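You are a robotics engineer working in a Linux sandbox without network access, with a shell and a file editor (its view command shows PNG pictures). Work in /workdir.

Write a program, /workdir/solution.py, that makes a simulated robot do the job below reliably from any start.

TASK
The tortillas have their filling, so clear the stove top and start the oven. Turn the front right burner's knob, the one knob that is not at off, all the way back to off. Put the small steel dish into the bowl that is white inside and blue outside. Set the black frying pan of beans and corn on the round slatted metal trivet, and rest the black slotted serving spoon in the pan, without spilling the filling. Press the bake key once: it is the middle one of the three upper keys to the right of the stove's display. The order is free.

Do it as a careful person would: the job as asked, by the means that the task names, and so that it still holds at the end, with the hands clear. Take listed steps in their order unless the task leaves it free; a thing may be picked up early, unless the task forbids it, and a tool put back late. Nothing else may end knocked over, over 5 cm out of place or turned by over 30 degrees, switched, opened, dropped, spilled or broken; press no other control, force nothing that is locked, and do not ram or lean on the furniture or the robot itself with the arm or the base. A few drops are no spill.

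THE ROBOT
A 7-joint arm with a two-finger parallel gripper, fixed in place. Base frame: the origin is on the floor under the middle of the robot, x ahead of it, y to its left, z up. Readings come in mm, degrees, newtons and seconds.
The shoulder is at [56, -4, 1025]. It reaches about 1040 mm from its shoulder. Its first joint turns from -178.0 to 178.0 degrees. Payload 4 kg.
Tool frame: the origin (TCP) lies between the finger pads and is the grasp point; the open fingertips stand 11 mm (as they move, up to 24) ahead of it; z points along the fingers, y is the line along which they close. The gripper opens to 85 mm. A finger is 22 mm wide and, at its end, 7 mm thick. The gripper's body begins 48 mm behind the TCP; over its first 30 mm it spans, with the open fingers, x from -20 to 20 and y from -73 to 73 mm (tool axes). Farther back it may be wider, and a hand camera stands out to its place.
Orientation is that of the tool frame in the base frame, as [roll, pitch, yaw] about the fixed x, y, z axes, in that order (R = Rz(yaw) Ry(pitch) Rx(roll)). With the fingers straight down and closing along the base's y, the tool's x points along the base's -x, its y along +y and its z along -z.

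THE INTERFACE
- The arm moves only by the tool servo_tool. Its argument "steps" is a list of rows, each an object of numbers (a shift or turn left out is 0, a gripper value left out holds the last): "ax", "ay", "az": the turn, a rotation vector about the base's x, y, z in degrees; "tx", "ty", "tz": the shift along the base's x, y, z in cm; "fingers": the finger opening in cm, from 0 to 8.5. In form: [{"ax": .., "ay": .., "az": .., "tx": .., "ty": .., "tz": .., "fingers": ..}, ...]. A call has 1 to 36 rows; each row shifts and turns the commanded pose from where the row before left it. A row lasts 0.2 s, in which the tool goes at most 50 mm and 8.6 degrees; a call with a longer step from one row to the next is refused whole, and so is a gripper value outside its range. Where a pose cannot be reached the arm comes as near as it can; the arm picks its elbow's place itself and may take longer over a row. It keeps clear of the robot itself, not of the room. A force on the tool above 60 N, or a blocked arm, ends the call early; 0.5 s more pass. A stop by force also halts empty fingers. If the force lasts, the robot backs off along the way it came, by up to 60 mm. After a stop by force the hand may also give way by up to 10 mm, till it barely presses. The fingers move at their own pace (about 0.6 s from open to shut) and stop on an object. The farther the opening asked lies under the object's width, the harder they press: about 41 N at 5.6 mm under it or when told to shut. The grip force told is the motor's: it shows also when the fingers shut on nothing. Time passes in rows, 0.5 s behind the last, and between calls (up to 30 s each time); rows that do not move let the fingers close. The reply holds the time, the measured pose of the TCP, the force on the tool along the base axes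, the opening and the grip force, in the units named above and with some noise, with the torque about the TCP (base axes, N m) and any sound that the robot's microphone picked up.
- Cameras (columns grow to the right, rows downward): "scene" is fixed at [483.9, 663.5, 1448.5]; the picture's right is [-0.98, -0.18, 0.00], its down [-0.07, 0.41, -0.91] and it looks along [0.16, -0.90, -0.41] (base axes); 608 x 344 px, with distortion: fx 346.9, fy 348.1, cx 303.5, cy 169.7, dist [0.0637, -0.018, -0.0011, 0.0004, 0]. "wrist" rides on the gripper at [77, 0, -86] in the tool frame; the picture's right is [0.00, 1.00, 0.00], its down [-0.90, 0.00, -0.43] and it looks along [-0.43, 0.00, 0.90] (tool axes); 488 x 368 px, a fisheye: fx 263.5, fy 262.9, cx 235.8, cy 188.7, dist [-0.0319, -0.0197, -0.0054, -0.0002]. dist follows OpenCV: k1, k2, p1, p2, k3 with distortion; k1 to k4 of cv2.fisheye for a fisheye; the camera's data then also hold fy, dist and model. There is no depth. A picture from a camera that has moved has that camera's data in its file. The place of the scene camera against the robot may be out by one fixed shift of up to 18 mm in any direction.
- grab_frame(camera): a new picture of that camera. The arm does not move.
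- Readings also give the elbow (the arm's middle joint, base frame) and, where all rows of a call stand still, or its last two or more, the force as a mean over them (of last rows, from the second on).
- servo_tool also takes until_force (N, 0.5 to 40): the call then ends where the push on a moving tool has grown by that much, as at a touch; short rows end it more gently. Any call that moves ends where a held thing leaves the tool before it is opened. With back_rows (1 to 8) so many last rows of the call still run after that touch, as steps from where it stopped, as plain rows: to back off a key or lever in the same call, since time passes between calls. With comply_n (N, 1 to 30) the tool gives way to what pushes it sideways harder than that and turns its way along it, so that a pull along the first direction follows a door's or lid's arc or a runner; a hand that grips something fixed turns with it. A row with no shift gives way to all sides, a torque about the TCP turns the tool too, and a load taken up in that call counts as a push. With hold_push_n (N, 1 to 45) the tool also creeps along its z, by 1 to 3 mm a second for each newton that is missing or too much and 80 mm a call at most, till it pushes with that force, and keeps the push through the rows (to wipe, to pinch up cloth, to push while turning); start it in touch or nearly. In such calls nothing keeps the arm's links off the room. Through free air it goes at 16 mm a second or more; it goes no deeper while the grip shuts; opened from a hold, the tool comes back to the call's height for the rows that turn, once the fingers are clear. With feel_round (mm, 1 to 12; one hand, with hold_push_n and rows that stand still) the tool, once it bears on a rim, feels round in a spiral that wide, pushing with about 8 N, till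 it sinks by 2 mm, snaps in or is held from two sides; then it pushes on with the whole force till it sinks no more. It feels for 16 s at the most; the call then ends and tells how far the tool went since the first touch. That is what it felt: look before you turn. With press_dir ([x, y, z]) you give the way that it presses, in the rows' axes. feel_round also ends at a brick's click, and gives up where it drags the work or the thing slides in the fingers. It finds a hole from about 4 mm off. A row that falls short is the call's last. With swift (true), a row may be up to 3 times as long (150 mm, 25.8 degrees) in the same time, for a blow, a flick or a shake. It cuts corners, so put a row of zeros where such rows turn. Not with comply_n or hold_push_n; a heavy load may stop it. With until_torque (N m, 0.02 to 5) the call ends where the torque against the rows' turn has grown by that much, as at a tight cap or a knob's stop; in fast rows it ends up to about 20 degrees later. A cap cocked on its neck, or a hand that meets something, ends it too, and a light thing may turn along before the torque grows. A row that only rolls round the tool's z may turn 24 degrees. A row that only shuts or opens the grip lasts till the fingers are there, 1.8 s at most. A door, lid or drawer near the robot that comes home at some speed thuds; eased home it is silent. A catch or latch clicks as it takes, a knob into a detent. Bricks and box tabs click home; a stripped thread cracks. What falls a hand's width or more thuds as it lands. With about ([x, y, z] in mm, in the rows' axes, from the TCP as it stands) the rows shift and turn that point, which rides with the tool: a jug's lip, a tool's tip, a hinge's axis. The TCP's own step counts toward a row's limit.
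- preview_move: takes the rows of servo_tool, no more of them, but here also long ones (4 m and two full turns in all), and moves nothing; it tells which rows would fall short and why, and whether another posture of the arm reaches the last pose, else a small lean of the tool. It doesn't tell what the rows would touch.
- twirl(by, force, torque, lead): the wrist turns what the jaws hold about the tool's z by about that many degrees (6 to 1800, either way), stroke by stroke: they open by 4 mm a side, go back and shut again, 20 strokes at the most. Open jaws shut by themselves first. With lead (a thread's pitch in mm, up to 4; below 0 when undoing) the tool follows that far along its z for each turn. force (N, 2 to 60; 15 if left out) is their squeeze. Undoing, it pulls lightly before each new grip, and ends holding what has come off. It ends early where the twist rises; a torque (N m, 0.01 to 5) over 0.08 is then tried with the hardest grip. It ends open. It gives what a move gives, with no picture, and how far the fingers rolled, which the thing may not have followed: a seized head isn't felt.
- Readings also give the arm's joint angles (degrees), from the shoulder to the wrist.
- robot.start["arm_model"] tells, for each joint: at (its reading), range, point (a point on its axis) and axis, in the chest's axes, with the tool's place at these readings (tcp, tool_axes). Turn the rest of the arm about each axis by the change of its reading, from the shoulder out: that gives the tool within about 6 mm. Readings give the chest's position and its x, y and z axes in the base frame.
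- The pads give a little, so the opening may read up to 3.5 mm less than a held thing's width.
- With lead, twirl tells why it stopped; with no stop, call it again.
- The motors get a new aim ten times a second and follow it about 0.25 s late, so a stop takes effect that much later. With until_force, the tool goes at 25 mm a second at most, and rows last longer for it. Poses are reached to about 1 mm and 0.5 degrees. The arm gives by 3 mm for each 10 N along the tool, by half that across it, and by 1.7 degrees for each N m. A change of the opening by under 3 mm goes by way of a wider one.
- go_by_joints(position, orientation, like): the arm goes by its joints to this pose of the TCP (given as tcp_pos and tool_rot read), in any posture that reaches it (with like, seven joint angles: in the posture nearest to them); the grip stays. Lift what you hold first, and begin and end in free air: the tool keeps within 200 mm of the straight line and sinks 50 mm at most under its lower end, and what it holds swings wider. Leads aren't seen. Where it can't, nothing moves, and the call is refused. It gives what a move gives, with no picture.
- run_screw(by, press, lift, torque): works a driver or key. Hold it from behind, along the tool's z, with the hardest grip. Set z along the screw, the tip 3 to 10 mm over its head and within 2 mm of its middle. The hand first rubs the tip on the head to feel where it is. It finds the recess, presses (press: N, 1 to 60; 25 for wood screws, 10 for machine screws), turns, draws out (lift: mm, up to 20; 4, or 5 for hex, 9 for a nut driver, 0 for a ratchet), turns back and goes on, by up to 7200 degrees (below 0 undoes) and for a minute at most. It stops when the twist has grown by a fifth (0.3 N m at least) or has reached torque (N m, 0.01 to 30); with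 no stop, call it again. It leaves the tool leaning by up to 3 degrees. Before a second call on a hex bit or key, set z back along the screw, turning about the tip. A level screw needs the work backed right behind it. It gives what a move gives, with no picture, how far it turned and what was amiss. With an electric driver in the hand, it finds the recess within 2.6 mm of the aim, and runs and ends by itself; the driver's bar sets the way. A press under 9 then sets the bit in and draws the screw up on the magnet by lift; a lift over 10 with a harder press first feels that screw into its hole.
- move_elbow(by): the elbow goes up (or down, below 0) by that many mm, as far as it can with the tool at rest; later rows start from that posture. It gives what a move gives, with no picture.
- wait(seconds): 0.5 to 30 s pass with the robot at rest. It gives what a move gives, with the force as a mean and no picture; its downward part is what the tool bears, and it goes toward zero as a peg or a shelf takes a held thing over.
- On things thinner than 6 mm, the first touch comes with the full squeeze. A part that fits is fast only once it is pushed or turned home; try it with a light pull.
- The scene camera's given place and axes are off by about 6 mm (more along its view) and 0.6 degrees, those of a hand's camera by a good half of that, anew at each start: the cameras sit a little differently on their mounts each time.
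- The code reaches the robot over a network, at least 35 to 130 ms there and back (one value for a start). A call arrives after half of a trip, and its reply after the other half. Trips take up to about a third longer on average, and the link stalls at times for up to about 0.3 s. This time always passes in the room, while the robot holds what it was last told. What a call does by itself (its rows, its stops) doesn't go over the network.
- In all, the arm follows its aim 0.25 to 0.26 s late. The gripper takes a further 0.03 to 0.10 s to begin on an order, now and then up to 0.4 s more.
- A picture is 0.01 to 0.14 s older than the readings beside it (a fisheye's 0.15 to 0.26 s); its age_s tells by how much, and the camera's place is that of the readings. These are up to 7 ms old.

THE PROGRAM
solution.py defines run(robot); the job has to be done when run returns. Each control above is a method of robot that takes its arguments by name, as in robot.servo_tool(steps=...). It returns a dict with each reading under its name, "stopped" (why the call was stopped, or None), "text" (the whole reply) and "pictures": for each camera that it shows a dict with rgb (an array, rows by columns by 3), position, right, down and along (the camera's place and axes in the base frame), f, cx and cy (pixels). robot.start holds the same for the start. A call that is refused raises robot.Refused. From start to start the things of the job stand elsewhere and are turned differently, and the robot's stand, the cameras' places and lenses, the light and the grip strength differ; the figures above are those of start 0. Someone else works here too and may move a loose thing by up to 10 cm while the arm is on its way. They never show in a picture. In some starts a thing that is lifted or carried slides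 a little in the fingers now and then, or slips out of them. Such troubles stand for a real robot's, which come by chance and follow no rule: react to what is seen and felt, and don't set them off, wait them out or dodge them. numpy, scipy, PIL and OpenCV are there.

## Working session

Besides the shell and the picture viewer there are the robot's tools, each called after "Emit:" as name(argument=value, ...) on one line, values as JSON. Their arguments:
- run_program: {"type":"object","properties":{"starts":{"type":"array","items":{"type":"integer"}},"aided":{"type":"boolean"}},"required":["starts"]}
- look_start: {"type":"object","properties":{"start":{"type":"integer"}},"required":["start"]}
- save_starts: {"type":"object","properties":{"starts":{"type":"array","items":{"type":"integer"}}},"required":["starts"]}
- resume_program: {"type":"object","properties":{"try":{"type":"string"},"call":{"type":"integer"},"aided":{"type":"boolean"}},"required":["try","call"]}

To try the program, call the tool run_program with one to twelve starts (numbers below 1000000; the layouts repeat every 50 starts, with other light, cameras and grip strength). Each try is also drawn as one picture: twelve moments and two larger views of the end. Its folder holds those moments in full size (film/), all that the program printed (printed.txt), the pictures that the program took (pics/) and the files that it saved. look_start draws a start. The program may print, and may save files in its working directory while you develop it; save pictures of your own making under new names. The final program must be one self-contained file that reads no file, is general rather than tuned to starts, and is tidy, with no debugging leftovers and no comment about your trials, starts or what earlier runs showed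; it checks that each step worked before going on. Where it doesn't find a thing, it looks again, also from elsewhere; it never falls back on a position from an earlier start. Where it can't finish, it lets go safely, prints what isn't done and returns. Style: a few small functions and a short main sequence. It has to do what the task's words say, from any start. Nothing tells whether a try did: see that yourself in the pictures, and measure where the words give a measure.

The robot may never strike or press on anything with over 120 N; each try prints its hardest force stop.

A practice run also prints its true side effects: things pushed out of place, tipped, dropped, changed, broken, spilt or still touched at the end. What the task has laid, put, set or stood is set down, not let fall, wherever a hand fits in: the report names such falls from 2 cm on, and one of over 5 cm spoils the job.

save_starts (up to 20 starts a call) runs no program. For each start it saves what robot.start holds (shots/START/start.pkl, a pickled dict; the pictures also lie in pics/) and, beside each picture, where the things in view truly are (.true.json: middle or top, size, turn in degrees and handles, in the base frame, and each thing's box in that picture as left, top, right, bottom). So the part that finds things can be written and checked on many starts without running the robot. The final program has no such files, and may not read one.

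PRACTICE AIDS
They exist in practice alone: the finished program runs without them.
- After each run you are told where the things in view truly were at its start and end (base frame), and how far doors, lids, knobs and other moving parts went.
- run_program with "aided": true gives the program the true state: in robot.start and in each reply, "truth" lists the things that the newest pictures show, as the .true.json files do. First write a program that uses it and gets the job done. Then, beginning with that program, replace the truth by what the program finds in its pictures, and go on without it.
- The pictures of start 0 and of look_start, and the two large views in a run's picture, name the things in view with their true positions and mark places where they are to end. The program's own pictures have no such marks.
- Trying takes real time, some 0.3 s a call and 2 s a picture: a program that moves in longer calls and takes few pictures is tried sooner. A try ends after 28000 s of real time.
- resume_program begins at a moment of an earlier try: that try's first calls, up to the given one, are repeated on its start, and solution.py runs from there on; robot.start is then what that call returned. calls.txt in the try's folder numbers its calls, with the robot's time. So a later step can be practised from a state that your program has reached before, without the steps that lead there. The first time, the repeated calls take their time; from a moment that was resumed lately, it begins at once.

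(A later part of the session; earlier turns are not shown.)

Emit:
run_program(starts=[111,22,104,208,214,217,226,231], aided=true)

```text
start 111: the program ran to its end; ended at 497 s after 271 calls; force stops 0; side effects: black spoon was dropped, not set down; picture: runs/026_start111/film.png
truly, at the start (base frame, mm): front right burner knob middle [371.0, -155.0, 838.0], turned to 90.0 degrees (shut 0.0, open 180.0); small steel dish middle [847.0, 104.0, 924.0], turned -152.0 degrees; leftover bowl top [405.0, -701.0, 923.0], turned -80.0 degrees; frying pan middle [551.0, -200.0, 999.0], turned -90.0 degrees; trivet middle [431.0, -425.0, 924.0], turned -168.0 degrees; black slotted spoon middle [630.0, -565.0, 930.0], turned -90.0 degrees; front tortilla middle [539.0, 298.0, 951.0]; right grate middle [664.0, -97.0, 927.0], turned -90.0 degrees; baking sheet middle [632.0, 306.0, 959.0], turned -90.0 degrees; back right burner knob middle [371.0, -76.0, 838.0], turned to 0.0 degrees (shut 0.0, open 180.0); left grate middle [664.0, 297.0, 927.0], turned -90.0 degrees; back tortilla middle [734.0, 292.0, 952.0]; back left burner knob middle [371.0, 276.0, 838.0], turned to 0.0 degrees (shut 0.0, open 180.0); back right burner cap middle [782.0, -97.0, 930.0], turned -90.0 degrees; front left burner knob middle [371.0, 355.0, 838.0], turned to 0.0 degrees (shut 0.0, open 180.0)
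truly, at the end (base frame, mm): front right burner knob middle [371.0, -155.0, 838.0], turned to 0.4 degrees (shut 0.0, open 180.0); small steel dish middle [409.0, -705.0, 935.0], turned 85.0 degrees; leftover bowl top [405.0, -701.0, 923.0], turned -80.0 degrees; frying pan middle [395.0, -507.0, 986.0], turned -115.0 degrees; black slotted spoon middle [575.0, -564.0, 930.0], turned -92.0 degrees; open bag of shredded cheese middle [736.0, -512.0, 1010.0], turned -92.0 degrees; cereal bowl middle [405.0, -701.0, 949.0], turned -80.0 degrees; front right burner cap middle [545.0, -97.0, 930.0], turned -90.0 degrees
truly, parts that move: front right burner knob turns from 0 (shut) to 180 (open) degrees: 90 at the start, 0.4 to 90 on the way, 0.4 at the end; back right burner knob turns from 0 (shut) to 180 (open) degrees: 0 at the start, 0 to 0 on the way, 0 at the end; back left burner knob turns from 0 (shut) to 180 (open) degrees: 0 at the start, 0 to 0 on the way, 0 at the end; front left burner knob turns from 0 (shut) to 180 (open) degrees: 0 at the start, 0 to 0 on the way, 0 at the end; bake key slides from 0 (shut) to 2 (open) mm: -0 at the start, -0 to 1.5 on the way, -0 at the end; top drawer slides from 0 (shut) to 475 (open) mm: 0 at the start, 0 to 0 on the way, 0 at the end; browning dial turns from 0 (shut) to 240 (open) degrees: 100 at the start, 100 to 100 on the way, 100 at the end; toaster lever slides from 0 (shut) to 58 (open) mm: -0 at the start, -0 to -0 on the way, -0 at the end
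dish_into_bowl: a move was stopped: stopped in row 3: the held thing left the tool; the commanded pose is now the measured one
spoon_into_pan: the fingers are empty
spoon_into_pan: a move was stopped: the held thing left the tool; the commanded pose is now the measured one
spoon_into_pan: the fingers are empty
spoon_into_pan: the fingers are empty
spoon_into_pan: the arm finds no free way there
spoon_into_pan: the arm finds no free way there
Not done: spoon_into_pan

start 22: the program ran to its end; ended at 458 s after 251 calls; force stops 0; side effects: none; picture: runs/026_start22/film.png
truly, at the start (base frame, mm): front right burner knob middle [371.0, 95.0, 838.0], turned to 90.0 degrees (shut 0.0, open 180.0); small steel dish middle [829.0, 364.0, 924.0], turned -88.0 degrees; frying pan middle [551.0, 50.0, 999.0], turned -90.0 degrees; trivet middle [452.0, -284.0, 924.0], turned 157.0 degrees; black slotted spoon middle [630.0, -315.0, 930.0], turned -90.0 degrees; bake key middle [960.0, 285.0, 1144.0], slid to -0.0 (shut 0.0, open 2.0)
truly, at the end (base frame, mm): front right burner knob middle [371.0, 95.0, 838.0], turned to 0.4 degrees (shut 0.0, open 180.0); small steel dish middle [546.0, -656.0, 935.0], turned 162.0 degrees; leftover bowl top [541.0, -654.0, 923.0], turned 65.0 degrees; frying pan middle [408.0, -361.0, 986.0], turned -119.0 degrees; black slotted spoon middle [441.0, -197.0, 980.0], turned -80.0 degrees; bake key middle [960.0, 285.0, 1144.0], slid to -0.0 (shut 0.0, open 2.0); open bag of shredded cheese middle [736.0, -262.0, 1010.0], turned -92.0 degrees
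truly, parts that move: front right burner knob turns from 0 (shut) to 180 (open) degrees: 90 at the start, 0.4 to 90 on the way, 0.4 at the end; bake key slides from 0 (shut) to 2 (open) mm: -0 at the start, -0 to 1.5 on the way, -0 at the end; back right burner knob turns from 0 (shut) to 180 (open) degrees: 0 at the start, 0 to 0 on the way, 0 at the end; top drawer slides from 0 (shut) to 475 (open) mm: 0 at the start, 0 to 0 on the way, 0 at the end; browning dial turns from 0 (shut) to 240 (open) degrees: 100 at the start, 100 to 100 on the way, 100 at the end; blender power key slides from 0 (shut) to 2 (open) mm: -0 at the start, -0 to -0 on the way, -0 at the end; toaster lever slides from 0 (shut) to 58 (open) mm: -0 at the start, -0 to -0 on the way, -0 at the end; blender pulse key slides from 0 (shut) to 2 (open) mm: -0 at the start, -0 to -0 on the way, -0 at the end
All done.

start 104: the program ran to its end; ended at 442 s after 229 calls; force stops 0; side effects: none; picture: runs/026_start104/film.png
truly, at the start (base frame, mm): front right burner knob middle [336.0, 188.0, 838.0], turned to 90.0 degrees (shut 0.0, open 180.0); small steel dish middle [448.0, 661.0, 924.0], turned 138.0 degrees; leftover bowl top [984.0, -243.0, 923.0], turned -87.0 degrees; frying pan middle [495.0, 284.0, 999.0], turned -45.0 degrees; trivet middle [593.0, -78.0, 924.0], turned 26.0 degrees; black slotted spoon middle [810.0, 82.0, 930.0], turned -45.0 degrees; bake key middle [618.0, 740.0, 1144.0], slid to -0.0 (shut 0.0, open 2.0)
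truly, at the end (base frame, mm): front right burner knob middle [336.0, 188.0, 838.0], turned to 0.3 degrees (shut 0.0, open 180.0); small steel dish middle [984.0, -246.0, 935.0], turned 115.0 degrees; leftover bowl top [984.0, -243.0, 923.0], turned -87.0 degrees; frying pan middle [636.0, -151.0, 986.0], turned -59.0 degrees; black slotted spoon middle [509.0, -41.0, 980.0], turned -19.0 degrees
truly, parts that move: front right burner knob turns from 0 (shut) to 180 (open) degrees: 90 at the start, 0.3 to 90 on the way, 0.3 at the end; bake key slides from 0 (shut) to 2 (open) mm: -0 at the start, -0 to 1.5 on the way, -0 at the end; back right burner knob turns from 0 (shut) to 180 (open) degrees: 0 at the start, 0 to 0 on the way, 0 at the end; top drawer slides from 0 (shut) to 475 (open) mm: 0 at the start, 0 to 0 on the way, 0 at the end; browning dial turns from 0 (shut) to 240 (open) degrees: 100 at the start, 100 to 100 on the way, 100 at the end; toaster lever slides from 0 (shut) to 58 (open) mm: -0 at the start, -0 to -0 on the way, -0 at the end; blender power key slides from 0 (shut) to 2 (open) mm: -0 at the start, -0 to -0 on the way, -0 at the end; blender pulse key slides from 0 (shut) to 2 (open) mm: -0 at the start, -0 to -0 on the way, -0 at the end
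All done.

start 208: the program ran to its end; ended at 470 s after 244 calls; force stops 0; side effects: none; picture: runs/026_start208/film.png
truly, at the start (base frame, mm): front right burner knob middle [371.0, 95.0, 838.0], turned to 90.0 degrees (shut 0.0, open 180.0); small steel dish middle [724.0, 348.0, 924.0], turned 136.0 degrees; leftover bowl top [465.0, -710.0, 923.0], turned 52.0 degrees; frying pan middle [551.0, 50.0, 999.0], turned -90.0 degrees; trivet middle [447.0, -383.0, 924.0], turned 4.0 degrees; black slotted spoon middle [630.0, -315.0, 930.0], turned -90.0 degrees; bake key middle [960.0, 285.0, 1144.0], slid to -0.0 (shut 0.0, open 2.0); back right burner knob middle [371.0, 174.0, 838.0], turned to 0.0 degrees (shut 0.0, open 180.0)
truly, at the end (base frame, mm): front right burner knob middle [371.0, 95.0, 838.0], turned to 1.0 degrees (shut 0.0, open 180.0); small steel dish middle [464.0, -716.0, 935.0], turned 99.0 degrees; leftover bowl top [465.0, -710.0, 923.0], turned 52.0 degrees; frying pan middle [405.0, -460.0, 986.0], turned -120.0 degrees; black slotted spoon middle [436.0, -296.0, 980.0], turned -81.0 degrees; bake key middle [960.0, 285.0, 1144.0], slid to -0.0 (shut 0.0, open 2.0); open bag of shredded cheese middle [736.0, -262.0, 1010.0], turned -92.0 degrees
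truly, parts that move: front right burner knob turns from 0 (shut) to 180 (open) degrees: 90 at the start, 0.2 to 90 on the way, 1 at the end; bake key slides from 0 (shut) to 2 (open) mm: -0 at the start, -0 to 1.5 on the way, -0 at the end; back right burner knob turns from 0 (shut) to 180 (open) degrees: 0 at the start, 0 to 0 on the way, 0 at the end; top drawer slides from 0 (shut) to 475 (open) mm: 0 at the start, 0 to 0 on the way, 0 at the end; browning dial turns from 0 (shut) to 240 (open) degrees: 100 at the start, 100 to 100 on the way, 100 at the end; toaster lever slides from 0 (shut) to 58 (open) mm: -0 at the start, -0 to -0 on the way, -0 at the end; narrow cupboard drawer slides from 0 (shut) to 475 (open) mm: 0 at the start, 0 to 0 on the way, 0 at the end; blender power key slides from 0 (shut) to 2 (open) mm: -0 at the start, -0 to -0 on the way, -0 at the end
All done.

start 214: the program ran to its end; ended at 389 s after 218 calls; force stops 0; side effects: none; picture: runs/026_start214/film.png
truly, at the start (base frame, mm): front right burner knob middle [321.0, -155.0, 838.0], turned to 90.0 degrees (shut 0.0, open 180.0); small steel dish middle [754.0, 99.0, 924.0], turned 22.0 degrees; leftover bowl top [502.0, -849.0, 923.0], turned 75.0 degrees; frying pan middle [501.0, -200.0, 999.0], turned -90.0 degrees; trivet middle [316.0, -463.0, 924.0], turned 93.0 degrees; black slotted spoon middle [580.0, -565.0, 930.0], turned -90.0 degrees; front tortilla middle [489.0, 298.0, 951.0]; baking sheet middle [582.0, 306.0, 959.0], turned -90.0 degrees
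truly, at the end (base frame, mm): front right burner knob middle [321.0, -155.0, 838.0], turned to 0.2 degrees (shut 0.0, open 180.0); small steel dish middle [501.0, -854.0, 935.0], turned -8.0 degrees; leftover bowl top [502.0, -849.0, 923.0], turned 75.0 degrees; frying pan middle [287.0, -546.0, 986.0], turned -109.0 degrees; black slotted spoon middle [293.0, -378.0, 980.0], turned -70.0 degrees
truly, parts that move: front right burner knob turns from 0 (shut) to 180 (open) degrees: 90 at the start, 0.2 to 90 on the way, 0.2 at the end; bake key slides from 0 (shut) to 2 (open) mm: -0 at the start, -0 to 1.5 on the way, -0 at the end; back right burner knob turns from 0 (shut) to 180 (open) degrees: 0 at the start, 0 to 0 on the way, 0 at the end; top drawer slides from 0 (shut) to 475 (open) mm: 0 at the start, 0 to 0 on the way, 0 at the end; browning dial turns from 0 (shut) to 240 (open) degrees: 100 at the start, 100 to 100 on the way, 100 at the end; toaster lever slides from 0 (shut) to 58 (open) mm: -0 at the start, -0 to -0 on the way, -0 at the end; blender power key slides from 0 (shut) to 2 (open) mm: -0 at the start, -0 to -0 on the way, -0 at the end; blender pulse key slides from 0 (shut) to 2 (open) mm: -0 at the start, -0 to -0 on the way, -0 at the end
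All done.

start 217: the program ran to its end; ended at 431 s after 240 calls; force stops 0; side effects: none; picture: runs/026_start217/film.png
truly, at the start (base frame, mm): front right burner knob middle [321.0, -155.0, 838.0], turned to 90.0 degrees (shut 0.0, open 180.0); small steel dish middle [765.0, 102.0, 924.0], turned -98.0 degrees; leftover bowl top [329.0, -851.0, 923.0], turned 3.0 degrees; frying pan middle [501.0, -200.0, 999.0], turned -90.0 degrees; trivet middle [322.0, -532.0, 924.0], turned 140.0 degrees; black slotted spoon middle [532.0, -678.0, 930.0], turned -87.0 degrees; right grate middle [614.0, -97.0, 927.0], turned -90.0 degrees; back right burner knob middle [321.0, -76.0, 838.0], turned to 0.0 degrees (shut 0.0, open 180.0)
truly, at the end (base frame, mm): front right burner knob middle [321.0, -155.0, 838.0], turned to 0.2 degrees (shut 0.0, open 180.0); small steel dish middle [326.0, -854.0, 935.0], turned -143.0 degrees; leftover bowl top [329.0, -851.0, 923.0], turned 3.0 degrees; frying pan middle [286.0, -612.0, 986.0], turned -115.0 degrees; black slotted spoon middle [305.0, -446.0, 981.0], turned -75.0 degrees
truly, parts that move: front right burner knob turns from 0 (shut) to 180 (open) degrees: 90 at the start, 0.2 to 90 on the way, 0.2 at the end; back right burner knob turns from 0 (shut) to 180 (open) degrees: 0 at the start, 0 to 0 on the way, 0 at the end; bake key slides from 0 (shut) to 2 (open) mm: -0 at the start, -0 to 1.5 on the way, -0 at the end; browning dial turns from 0 (shut) to 240 (open) degrees: 100 at the start, 100 to 100 on the way, 100 at the end; toaster lever slides from 0 (shut) to 58 (open) mm: -0 at the start, -0 to -0 on the way, -0 at the end; blender power key slides from 0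 (shut) to 2 (open) mm: -0 at the start, -0 to -0 on the way, -0 at the end; blender pulse key slides from 0 (shut) to 2 (open) mm: -0 at the start, -0 to -0 on the way, -0 at the end; top drawer slides from 0 (shut) to 475 (open) mm: 0 at the start, 0 to 0 on the way, 0 at the end
spoon_into_pan: a move was stopped: stopped in row 2: the held thing left the tool; the commanded pose is now the measured one
All done.

start 226: the program ran to its end; ended at 421 s after 226 calls; force stops 0; side effects: none; picture: runs/026_start226/film.png
truly, at the start (base frame, mm): front right burner knob middle [371.0, -155.0, 838.0], turned to 90.0 degrees (shut 0.0, open 180.0); small steel dish middle [781.0, 104.0, 924.0], turned -89.0 degrees; leftover bowl top [419.0, -695.0, 923.0], turned -173.0 degrees; frying pan middle [551.0, -200.0, 999.0], turned -90.0 degrees; trivet middle [461.0, -448.0, 924.0], turned 83.0 degrees; black slotted spoon middle [630.0, -565.0, 930.0], turned -90.0 degrees
truly, at the end (base frame, mm): small steel dish middle [421.0, -698.0, 935.0], turned -114.0 degrees; leftover bowl top [419.0, -695.0, 923.0], turned -173.0 degrees; frying pan middle [413.0, -521.0, 986.0], turned -124.0 degrees; black slotted spoon middle [460.0, -360.0, 980.0], turned -85.0 degrees; open bag of shredded cheese middle [736.0, -512.0, 1010.0], turned -92.0 degrees; cereal bowl middle [419.0, -695.0, 949.0], turned -173.0 degrees; front right burner cap middle [545.0, -97.0, 930.0], turned -90.0 degrees
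truly, parts that move: front right burner knob turns from 0 (shut) to 180 (open) degrees: 90 at the start, 0.1 to 90 on the way, 0.1 at the end; back right burner knob turns from 0 (shut) to 180 (open) degrees: 0 at the start, 0 to 0 on the way, 0 at the end; bake key slides from 0 (shut) to 2 (open) mm: -0 at the start, -0 to 1.5 on the way, -0 at the end; browning dial turns from 0 (shut) to 240 (open) degrees: 100 at the start, 100 to 100 on the way, 100 at the end; toaster lever slides from 0 (shut) to 58 (open) mm: -0 at the start, -0 to -0 on the way, -0 at the end; blender power key slides from 0 (shut) to 2 (open) mm: -0 at the start, -0 to -0 on the way, -0 at the end; blender pulse key slides from 0 (shut) to 2 (open) mm: -0 at the start, -0 to -0 on the way, -0 at the end; top drawer slides from 0 (shut) to 475 (open) mm: 0 at the start, 0 to 0 on the way, 0 at the end
All done.

start 231: the program ran to its end; ended at 407 s after 225 calls; force stops 0; side effects: none; picture: runs/026_start231/film.png
truly, at the start (base frame, mm): front right burner knob middle [337.0, 188.0, 838.0], turned to 90.0 degrees (shut 0.0, open 180.0); small steel dish middle [523.0, 710.0, 924.0], turned -45.0 degrees; frying pan middle [496.0, 284.0, 999.0], turned -45.0 degrees; trivet middle [629.0, -28.0, 924.0], turned 159.0 degrees; black slotted spoon middle [810.0, 81.0, 930.0], turned -45.0 degrees; bake key middle [619.0, 739.0, 1144.0], slid to -0.0 (shut 0.0, open 2.0); back right burner knob middle [281.0, 244.0, 838.0], turned to 0.0 degrees (shut 0.0, open 180.0)
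truly, at the end (base frame, mm): front right burner knob middle [337.0, 188.0, 838.0], turned to 0.6 degrees (shut 0.0, open 180.0); small steel dish middle [951.0, -225.0, 935.0], turned -146.0 degrees; leftover bowl top [947.0, -228.0, 923.0], turned 14.0 degrees; frying pan middle [662.0, -110.0, 986.0], turned -69.0 degrees; black slotted spoon middle [558.0, 23.0, 981.0], turned -29.0 degrees; open bag of shredded cheese middle [847.0, 194.0, 1010.0], turned -47.0 degrees
truly, parts that move: front right burner knob turns from 0 (shut) to 180 (open) degrees: 90 at the start, 0.6 to 90 on the way, 0.6 at the end; bake key slides from 0 (shut) to 2 (open) mm: -0 at the start, -0 to 1.5 on the way, -0 at the end; back right burner knob turns from 0 (shut) to 180 (open) degrees: 0 at the start, 0 to 0 on the way, 0 at the end; top drawer slides from 0 (shut) to 475 (open) mm: 0 at the start, 0 to 0 on the way, 0 at the end; browning dial turns from 0 (shut) to 240 (open) degrees: 100 at the start, 100 to 100 on the way, 100 at the end; toaster lever slides from 0 (shut) to 58 (open) mm: -0 at the start, -0 to -0 on the way, -0 at the end; blender power key slides from 0 (shut) to 2 (open) mm: -0 at the start, -0 to -0 on the way, -0 at the end; blender pulse key slides from 0 (shut) to 2 (open) mm: -0 at the start, -0 to -0 on the way, -0 at the end
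All done.
```

```bash
cd /workdir && cat > lg.sh <<'E'
#!/bin/bash
# lg.sh RUNDIR from to
awk -v a=$2 -v b=$3 '{ if ($1+0>0) n=$1+0; if (n>=a && n<=b) print }' runs/$1/log.txt | sed -E 's/q \[[^]]*\]//; s/servo:[0-9]+<//; s/go_by_joints:[0-9]+<//; s/view:[0-9]+<picture:[0-9]+<//; s/:[0-9]+//g; s/ +/ /g; s/\[ /[/g; s/ M \[[^]]*\]//; s/the commanded pose is.*one//' | cut -c1-${4:-150}
E
chmod +x lg.sh; python3 rep.py 026_start111 026_start217 | cut -c1-200
```

```text
026s111 TROUBLE a move was stopped: stopped in row 3: the held thing left the tool; the commanded pose is now the measured one call 88 move:402<pick:883<pi
026s111 TROUBLE the fingers are empty call 153 check_grip:896<pick:884<pick_spoon:1051<spoon_into_pan:1071
026s111 MOVED black slotted spoon [ 226.5 -406.9  949. ] [ 203.5 -407.9  930. ] -99.0 -92.0 179 call 154
026s111 TROUBLE a move was stopped: the held thing left the tool; the commanded pose is now the measured one call 154 go_by_joints:371<travel:359<begin:376
026s111 TROUBLE the fingers are empty call 172 check_grip:896<pick:884<pick_spoon:1051<spoon_into_pan:1071
026s111 TROUBLE the fingers are empty call 187 check_grip:896<pick:884<pick_spoon:1051<spoon_into_pan:1071
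026s111 TROUBLE the arm finds no free way there call 264 plan:299<begin:375<pick:871<pick_spoon:1051<spoon_into_pan:1071
026s111 TROUBLE the arm finds no free way there call 269 plan:299<begin:375<pick:871<pick_spoon:1051<spoon_into_pan:1071
026s217 TROUBLE a move was stopped: stopped in row 2: the held thing left the tool; the commanded pose is now the measured one call 127 move:402<pick:883<p
```

```bash
cd /workdir; wc -l src/*.py; ls
```

```text
# NOTES (keep updated)
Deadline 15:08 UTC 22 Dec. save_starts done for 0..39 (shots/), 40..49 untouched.
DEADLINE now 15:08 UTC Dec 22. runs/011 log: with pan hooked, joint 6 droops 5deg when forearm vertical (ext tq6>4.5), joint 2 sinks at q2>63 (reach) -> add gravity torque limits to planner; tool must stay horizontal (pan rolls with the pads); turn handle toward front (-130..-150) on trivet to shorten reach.
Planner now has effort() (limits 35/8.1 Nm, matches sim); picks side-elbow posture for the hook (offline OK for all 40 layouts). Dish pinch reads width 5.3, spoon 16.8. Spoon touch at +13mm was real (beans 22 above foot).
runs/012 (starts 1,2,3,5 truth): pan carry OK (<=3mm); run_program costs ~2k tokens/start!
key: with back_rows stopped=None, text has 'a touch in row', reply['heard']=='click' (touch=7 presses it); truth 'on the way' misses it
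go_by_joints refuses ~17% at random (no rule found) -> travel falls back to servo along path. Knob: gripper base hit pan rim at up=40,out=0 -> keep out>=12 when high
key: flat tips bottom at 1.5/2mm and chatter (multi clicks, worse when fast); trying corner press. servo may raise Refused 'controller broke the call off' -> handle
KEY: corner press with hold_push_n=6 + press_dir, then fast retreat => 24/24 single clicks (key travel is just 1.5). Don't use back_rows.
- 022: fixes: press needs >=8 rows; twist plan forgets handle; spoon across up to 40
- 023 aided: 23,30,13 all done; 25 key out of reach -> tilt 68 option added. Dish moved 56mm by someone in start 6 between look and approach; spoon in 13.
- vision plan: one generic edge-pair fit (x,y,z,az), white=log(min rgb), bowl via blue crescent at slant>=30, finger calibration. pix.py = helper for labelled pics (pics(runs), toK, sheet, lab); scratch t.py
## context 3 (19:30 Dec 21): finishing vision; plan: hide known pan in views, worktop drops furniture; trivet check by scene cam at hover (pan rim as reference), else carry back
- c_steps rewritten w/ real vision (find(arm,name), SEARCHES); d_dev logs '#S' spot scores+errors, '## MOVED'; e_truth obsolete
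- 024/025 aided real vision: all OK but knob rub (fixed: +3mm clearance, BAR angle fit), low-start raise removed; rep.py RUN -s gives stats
  434 src/a_core.py
  309 src/b_vision.py
  564 src/c_steps.py
   67 src/d_dev.py
   36 src/e_truth.py
   41 src/old_stub.py
 1451 total
base.py
build.sh
cal.pkl
data.py
ev.py
exp.sh
explore1.py
explore2.py
explore3.py
explore4.py
kin.py
lg.sh
offline.py
pics
pix.py
rep.py
runs
sheet.py
shots
solution.py
src
src_ctx2
start0
t.py
t2.py
tab.py
tab.txt
viz.py
x1.py
x2.py
x3.py
x4.py
xcommon.py
```

```bash
cd /workdir; cat src/a_core.py
```

```text
"""Clear the stove top and start the oven.

Lengths are in mm and angles in degrees; poses are 4 x 4 matrices. Once the stove is found, all
places are in the kitchen frame: its origin is on the floor under the front right knob, x points
into the stove, y to the left and z up.
"""
import itertools

import cv2
import numpy as np
from scipy.ndimage import map_coordinates
from scipy.spatial import cKDTree
from scipy.spatial.transform import Rotation

X, Y, Z = np.eye(3)
CAMERA = np.array([77.0, 0.0, -86.0])       # the wrist camera in the tool frame
CAMERA_TILT = 25.5
JOINT_TORQUES = np.array([35, 35, 35, 35, 8.1, 8.1, 8.1])      # N m that each joint can hold
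COUNTER_Z, STOVE_Z, GRATE_Z = 915.0, 912.0, 946.0
NOTHING = np.zeros((0, 4))

# What stands in the kitchen, as boxes: x from, x to, y from, y to, z from, z to.
FURNITURE = np.array([
    [-122, 700, -2500, -120, 0, COUNTER_Z],
    [12, 700, -112, 625, 0, STOVE_Z],
    [-75, 12, -100, 610, 500, 792],         # oven handle and towel
    [-20, 12, 53, 540, 812, 864],           # the other knobs
    [56, 530, -66, 180, 900, GRATE_Z],
    [10, 515, 305, 620, 940, 975],          # baking sheet
    [56, 530, 330, 575, 900, GRATE_Z],
    [570, 700, -112, 625, 900, 1085],       # back panel
    [588, 700, -112, 625, 1085, 1205],
    [333, 400, -427, -287, 900, 1108],      # bag of cheese
    [400, 700, -545, -335, 900, 1115],      # toaster
    [385, 700, -810, -585, 900, 1345],      # blender
    [480, 700, -295, -150, 900, 1105],      # knife block
    [340, 700, -2500, -130, 1340, 2200],    # wall cupboards
    [680, 900, -2500, 2000, 0, 2500],       # wall
], float)


class Trouble(Exception):
    """A step did not work out."""


# ---------------------------------------------------------------- geometry

def unit(v):
    return np.asarray(v, float) / np.linalg.norm(v, axis=-1, keepdims=True)


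def heading(azimuth):
    a = np.radians(azimuth)
    return np.stack([np.cos(a), np.sin(a), np.zeros_like(a)], -1)


def azimuth_of(v):
    return np.degrees(np.arctan2(v[1], v[0]))


def wrap(angle):
    return (angle + 180) % 360 - 180


def shift(offset):
    pose = np.eye(4)
    pose[:3, 3] = offset
    return pose


def turn(axis, angle):
    pose = np.eye(4)
    pose[:3, :3] = Rotation.from_rotvec(unit(axis) * angle, degrees=True).as_matrix()
    return pose


def standing(place, azimuth):
    """The pose of a thing at that place, turned about the vertical."""
    return shift(place) @ turn(Z, azimuth)


def pointing(place, azimuth, tilt, roll=0.0):
    """A tool pose: fingers down, then swung up by tilt toward azimuth. At roll 0 the camera is on top."""
    return standing(place, azimuth) @ turn(Y, -tilt) @ turn(X, 180) @ turn(Z, roll)


def apply(pose, points):
    return np.asarray(points, float) @ np.swapaxes(pose[..., :3, :3], -1, -2) + pose[..., None, :3, 3].reshape(
        pose.shape[:-2] + (1,) * (pose.ndim > 2) + (3,))


def difference(a, b):
    """The shift and the rotation vector that lead from pose a to pose b."""
    spin = Rotation.from_matrix(b[..., :3, :3] @ np.swapaxes(a[..., :3, :3], -1, -2))
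    return b[..., :3, 3] - a[..., :3, 3], spin.as_rotvec(degrees=True)


def between(a, b, step, angle):
    """Evenly spaced poses after a, up to b. Both may be stacks of poses."""
    offset, spin = difference(a, b)
    count = int(np.ceil(max(np.linalg.norm(offset, axis=-1).max() / step,
                            np.linalg.norm(spin, axis=-1).max() / angle, 1e-3)))
    poses = []
    for part in np.arange(1, count + 1) / count:
        pose = a.copy()
        pose[..., :3, :3] = Rotation.from_rotvec(spin * part, degrees=True).as_matrix() @ a[..., :3, :3]
        pose[..., :3, 3] += offset * part
        poses.append(pose)
    return poses


def ring(radius, z, count=48):
    return heading(np.arange(count) * 360 / count) * radius + z * Z


def shell(profile, spacing=6.0):
    """Points on a round vessel, from its (radius, height) profile."""
    rings = [ring(r, z, int(2 * np.pi * r / spacing) + 1)
             for a, b in zip(profile, profile[1:])
             for r, z in np.linspace(a, b, int(np.hypot(*np.subtract(a, b)) / spacing) + 2)]
    return np.vstack(rings)


def surfaces(balls):
    """Points on each of the balls (x, y, z, radius)."""
    directions = unit([d for d in itertools.product((-1, 0, 1), repeat=3) if any(d)])
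    return balls[:, None, :3] + balls[:, None, 3:] * directions


def tip_reach(opening):
    """How far the fingertips stand ahead of the TCP."""
    return np.sqrt(57.5 ** 2 - (opening / 2 - 5.7) ** 2) - 33


def hand_balls(opening):
    """Balls (x, y, z, radius) in the tool frame that fill out the hand."""
    half, tip = opening / 2, tip_reach(opening)
    side = [[7, half + 4, tip - 4, 4], [-7, half + 4, tip - 4, 4], [6, half + 5, tip - 17, 6],
            [-6, half + 5, tip - 17, 6], [0, half + 8, tip - 32, 12], [0, half + 21, tip - 50, 12],
            [0, half / 2 + 43, tip - 68, 11], [0, 60, -70, 12], [9, half / 2 + 9, -45, 11],
            [-9, half / 2 + 9, -45, 11], [0, 6, -92, 42], [55, 25, -165, 25]]
    middle = [[0, 0, -118, 40], [0, 0, -165, 46], [0, 0, -215, 46], [0, 0, -265, 46],
              [80, 0, -94, 25], [55, 0, -125, 20]]
    return np.vstack([side, np.multiply(side, [1, -1, 1, 1]), middle])


def finger_balls(opening):
    """Those that show in the wrist camera's pictures, with a margin."""
    balls = hand_balls(opening)
    return np.vstack([balls[(balls[:, 0] < 20) & (balls[:, 2] > -100)], [0, 0, -70, 28]]) + [0, 0, 0, 5]


# ---------------------------------------------------------------- the arm

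class Arm:
    """The robot, with a model of its joints and of what is around it."""

    def __init__(self, robot):
        self.robot, self.reading = robot, robot.start
        self.to_base = np.eye(4)
        self.boxes = np.array([[100.0, 2000, -2000, 2000, 0, 1060]])    # kept clear till the stove is found
        self.things = {}                                                # name: points on its surface
        self.held = NOTHING                                             # balls that ride with the tool
        self.way_out = []                                               # poses that lead back to free air
        self.taken_from = None                                          # the poses over and at a held thing's old place
        self.seen = {}                                                  # name: pose when last seen
        self.spoon_in_pan = None                                        # the spoon's pose in the pan's frame
        self.key_touched = False
        self.camera_error = np.zeros(3)
        self.aim = self.pose
        model = robot.start["arm_model"]
        chest = shift(robot.start["chest position"])
        chest[:3, :3] = np.transpose(robot.start["chest axes"])
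        self.rest_angles, self.limits = np.array(model["at"]), np.array(model["range"])
        self.pivots = apply(chest, model["point"])
        self.axes = unit(np.array(model["axis"]) @ chest[:3, :3].T)
        self.rest_pose = shift(model["tcp"])
        self.rest_pose[:3, :3] = Rotation.from_matrix(np.transpose(model["tool_axes"])).as_matrix()
        self.rest_pose = chest @ self.rest_pose

    def work_in(self, kitchen):
        """From now on use the frame whose pose in the present frame is given."""
        self.to_base = self.to_base @ kitchen
        self.aim = np.linalg.inv(kitchen) @ self.aim
        self.boxes, self.seen = FURNITURE, {}

    @property
    def pose(self):
        pose = shift(self.reading["tcp_pos"])
        pose[:3, :3] = Rotation.from_euler("xyz", self.reading["tool_rot"], degrees=True).as_matrix()
        return np.linalg.inv(self.to_base) @ pose

    @property
    def angles(self):
        return np.array(self.reading["joint angles"], float)

    @property
    def opening(self):
        return self.reading["gripper_width"]

    @property
    def shoulder(self):
        return apply(np.linalg.inv(self.to_base), self.pivots[1])

    def forget(self, *names):
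        for name in names:
            self.things.pop(name, None)

    def bearing(self, place):
        return azimuth_of(np.asarray(place) - self.shoulder)

    # -------- kinematics and planning

    def forward(self, angles):
        """Tool poses, joint places and joint axes for a stack of postures."""
        chain = np.tile(np.linalg.inv(self.to_base), (len(angles), 1, 1))
        places, axes = [], []
        for pivot, axis, change in zip(self.pivots, self.axes, (angles - self.rest_angles).T):
            places.append(chain[:, :3, :3] @ pivot + chain[:, :3, 3])
            axes.append(chain[:, :3, :3] @ axis)
            chain[:, :3, :3] = chain[:, :3, :3] @ Rotation.from_rotvec(np.outer(change, axis), degrees=True).as_matrix()
            chain[:, :3, 3] = places[-1] - chain[:, :3, :3] @ pivot
        return chain @ self.rest_pose, np.stack(places, 1), np.stack(axes, 1)

    def inverse(self, goals, angles, rounds):
        """Postures near the given ones that reach the goals, and by how much they miss them."""
        for _ in range(rounds):
            poses, places, axes = self.forward(angles)
            offset, spin = difference(poses, goals)
            error = np.hstack([offset / 300, np.radians(spin)])
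            jacobian = np.concatenate([np.cross(axes, poses[:, None, :3, 3] - places) / 300, axes], 2)
            square = jacobian.transpose(0, 2, 1) @ jacobian + 5e-4 * np.eye(6)
            change = np.degrees(jacobian @ np.linalg.solve(square, error[..., None]))[..., 0]
            change /= np.maximum(1, np.abs(change).max(1, keepdims=True) / 25)
            angles = np.clip(angles + change, self.limits[:, 0] + 1, self.limits[:, 1] - 1)
        return angles, 300 * np.linalg.norm(error, axis=1)

    def gaps(self, centres, radii):
        """How far balls are from the furniture and from the loose things."""
        gap = np.full(centres.shape[:-1], 60.0) + radii
        for box in self.boxes:
            out = np.maximum(box[0::2] - centres, centres - box[1::2])
            gap = np.minimum(gap, np.linalg.norm(np.maximum(out, 0), axis=-1) + np.minimum(out.max(-1), 0))
        if self.things:
            tree = cKDTree(np.vstack(list(self.things.values())))
            gap = np.minimum(gap, tree.query(centres, distance_upper_bound=90)[0])
        return gap - radii

    def hand_gaps(self, poses, balls):
        return self.gaps(apply(poses, balls[:, :3]), balls[:, 3])

    def arm_gaps(self, angles, balls):
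        """The gaps of the forearm to the room, and of the hand to the robot's own column."""
        poses, places, _ = self.forward(angles)
        forearm = np.linspace(places[:, 3], places[:, 5], 5, axis=1)
        spots = np.concatenate([apply(poses, balls[:, :3]), forearm[:, -1:]], 1) - self.shoulder
        spots[..., 2] = np.maximum(spots[..., 2] - 30, 0)
        own = np.linalg.norm(spots, axis=-1) - np.append(balls[:, 3], 46) - 65
        return np.hstack([self.gaps(forearm, 60.0), own.min(1, keepdims=True)])

    def effort(self, angles, burden):
        """The largest share of a joint's strength that holds the arm and a burden (x, y, z on the tool, N)."""
        poses, places, axes = self.forward(angles)
        weights = [(places[:, [1, 3]].mean(1), 23, 3), (places[:, [3, 5]].mean(1), 16, 5),
                   (apply(poses, [-155 * Z])[:, 0], 23, 7), (apply(poses, [burden[:3]])[:, 0], burden[3], 7)]
        torques = sum((np.cross(centre[:, None] - places, weight * Z) * axes).sum(2) * (np.arange(7) < joints)
                      for centre, weight, joints in weights)
        return (np.abs(torques) / 1000 / JOINT_TORQUES).max(1)

    @staticmethod
    def crowding(gaps):
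        """A cost that rises steeply as gaps close."""
        return np.exp(-np.maximum(gaps, -60) / 6).sum(-1)

    def plan(self, paths, opening, costs=0.0, held=NOTHING, burdens=None, touching=0):
        """Choose among paths (lists of poses) the one that the arm follows best.

        held are balls that ride with the tool, burdens what it bears at each pose of a path.
        The last so many stations as touching tells need only be within reach, not in free air.
        Returns the path's number and the posture in which to begin it.
        """
        balls = np.vstack([hand_balls(opening), held])
        legs = np.swapaxes(paths, 0, 1)
        burdens = np.zeros((len(legs), 4)) if burdens is None else burdens
        stations = [(legs[0], burdens[0])]
        for a, b, burden in zip(legs, legs[1:], burdens[1:]):
            stations += [(poses, burden) for poses in between(a, b, 35, 10)]
        gaps = np.min([self.hand_gaps(poses, balls) for poses, _ in stations[:len(stations) - touching]], 0)
        costs = costs + 10 * self.crowding(gaps)
        order = [i for i in np.argsort(costs) if gaps[i].min() > -2]
        best = (np.inf, None, None)
        for first in range(0, len(order), 30):
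            if costs[order[first]] + 30 > best[0]:
                break
            seeds = self.seeds(legs[0][order[first]], bool(np.any(burdens)))
            found = self.best_posture(order[first:first + 30], seeds, stations, costs, balls)
            best = min(best, found, key=lambda choice: choice[0])
        if best[1] is None:
            raise Trouble("the arm finds no free way there")
        return best[1], best[2]

    def seeds(self, pose, laden):
        """Postures to search from. For a load, the elbow may lie out to the side, which spares the wrist."""
        ahead = azimuth_of(apply(self.to_base, pose[:3, 3]) - self.pivots[0])
        arms = [(0, 30, 0, 80), (-35, 30, -35, 80), (35, 30, 35, 80)] + [(-70, 70, -80, 120), (70, 70, 80, 120)] * laden
        return [self.angles] + [[ahead + a1, a2, a3, a4, a5, a6, a7] for a1, a2, a3, a4 in arms
                                for a5, a6 in ((0, 60), (0, -50), (-70, 60), (70, 60)) for a7 in (-110, 0, 110)]

    def best_posture(self, numbers, seeds, stations, costs, balls):
        """Follow the numbered paths from several postures; gives the best cost, number and posture."""
        number = np.repeat(numbers, len(seeds))
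        start, miss = self.inverse(stations[0][0][number], np.tile(seeds, (len(numbers), 1)), 25)
        number, start = number[miss < 2], start[miss < 2]
        angles, strain = start, np.zeros(len(start))
        for poses, burden in stations:
            if not len(number):
                break
            reached, miss = self.inverse(poses[number], angles, 5)
            gaps, effort = self.arm_gaps(reached, balls), self.effort(reached, burden)
            room = np.minimum(reached - self.limits[:, 0], self.limits[:, 1] - reached)
            jump = np.abs(reached - angles).max(1)
            strain = np.maximum(strain, 10 * self.crowding(gaps) + 60 * np.exp(-room / 8).sum(1)
                                + 600 * np.maximum(effort - 0.9, 0) + np.maximum(jump - 15, 0)
                                + np.maximum(-10 - reached[:, 1], 0) + 0.2 * np.abs(reached[:, 2])
                                + 8 * (reached[:, 5] < 10))
            good = (miss < 2) & (gaps.min(1) > 0) & (effort < 0.99)
            number, start, angles, strain = number[good], start[good], reached[good], strain[good]
        if not len(number):
            return np.inf, None, None
        total = costs[number] + strain + 0.05 * np.abs(start - self.angles).max(1)
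        return total.min(), number[total.argmin()], start[total.argmin()]

    def joint_path(self, goal, balls):
        """Postures from the present one to the goal, with a detour where the straight way is tight."""
        start = self.angles
        detours = np.random.default_rng(0).normal(size=(120, 7)) * [15, 20, 15, 20, 20, 30, 15]
        detours[0] = 0
        part = np.linspace(0, 1, 25)[:, None, None]
        ways = start + part * (goal - start) + np.sqrt(np.sin(np.pi * part).clip(0)) * detours
        ways = np.clip(ways, self.limits[:, 0], self.limits[:, 1])
        gaps = np.array([np.hstack([self.hand_gaps(self.forward(angles)[0], balls), self.arm_gaps(angles, balls)])
                         for angles in ways[1:-1]])
        tools = np.array([self.forward(angles)[0][:, :3, 3] for angles in ways])
        length = np.linalg.norm(np.diff(tools, axis=0), axis=2).sum(0)
        best = np.argmin(self.crowding(gaps - 25).sum(0) + 0.03 * np.linalg.norm(detours, axis=1) + 0.01 * length)
        if gaps[:, best].min() < 0:
            raise Trouble("the arm finds no free way there")
        return ways[:, best]

    # -------- moving

    def travel(self, pose, posture):
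        """Go through free air to a pose, arriving in the given posture."""
        way = self.joint_path(posture, np.vstack([hand_balls(self.opening), self.held]))
        poses, last = [*self.forward(way[:-1])[0], pose], 0
        for number, angles in enumerate(way):
            if number == len(way) - 1 or (np.abs(angles - way[last]).max() > 28 and np.abs(angles - posture).max() > 10):
                try:
                    self.go_by_joints(poses[number], angles)
                except self.robot.Refused:
                    self.move(*poses[last + 1:number + 1])
                last = number

    def go_by_joints(self, pose, posture):
        goal = self.to_base @ pose
        self.reading = self.robot.go_by_joints(
            position=goal[:3, 3].tolist(), like=posture.tolist(),
            orientation=Rotation.from_matrix(goal[:3, :3]).as_euler("xyz", degrees=True).tolist())
        self.aim = self.pose if self.reading["stopped"] else pose
        if self.reading["stopped"]:
            raise Trouble(f"a move was stopped: {self.reading['stopped']}")

    def begin(self, paths, opening, costs=0.0):
        """Choose one of the paths, go to its first pose and return its number."""
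        number, posture = self.plan(paths, opening, costs, self.held)
        self.travel(paths[number][0], posture)
        return number

    def servo(self, **orders):
        try:
            self.reading = self.robot.servo_tool(**orders)
        except self.robot.Refused as refusal:
            self.load()
            self.aim = self.pose
            raise Trouble(f"a move was refused: {refusal}") from None

    def move(self, *goals, step=30.0, angle=6.0, touch=None):
        """Go in straight lines through the goals. With touch (N), stop at one and return True."""
        rows, last = [], self.aim
        for goal in goals:
            for pose in between(last, goal, step, angle):
                offset, spin = difference(self.to_base @ last, self.to_base @ pose)
                rows.append(dict(zip(("tx", "ty", "tz", "ax", "ay", "az"), np.append(offset / 10, spin).tolist())))
                last = pose
        for first in range(0, len(rows), 36):
            self.servo(steps=rows[first:first + 36], **({"until_force": touch} if touch else {}))
            stopped = self.reading["stopped"]
            if stopped or "out of reach" in self.reading["text"]:
                self.aim = self.pose
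                if touch and stopped and "as much as was asked" in stopped:
                    return True
                raise Trouble(f"a move was stopped: {stopped or 'out of reach'}")
        self.aim = last
        return False

    def press(self, direction, force):
        """Creep forward till the tool pushes with that force. Returns the sounds heard."""
        self.servo(steps=[{"tx": 0}] * 9, hold_push_n=force, press_dir=(self.to_base[:3, :3] @ direction).tolist())
        self.aim = self.pose
        return self.reading.get("heard", "")

    def grip(self, opening):
        self.servo(steps=[{"fingers": opening / 10}])

    def load(self):
        """The mean force and moment on the resting tool."""
        self.reading = self.robot.wait(seconds=0.6)
        spin = self.to_base[:3, :3]
        return np.array(self.reading["force"]) @ spin, np.array(self.reading["moment"]) @ spin

    # -------- looking

    def picture(self):
        """What the wrist camera sees past the fingers and what they hold."""
        view = self.view("wrist")
        view.position += self.pose[:3, :3] @ self.camera_error
        for points in surfaces(np.vstack([finger_balls(self.opening), self.held])):
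            view.hide(apply(self.pose, points))
        return view

    def view(self, camera, frame=np.eye(4)):
        return View(self.robot.grab_frame(camera=camera)["pictures"][camera], np.linalg.inv(self.to_base @ frame))
```

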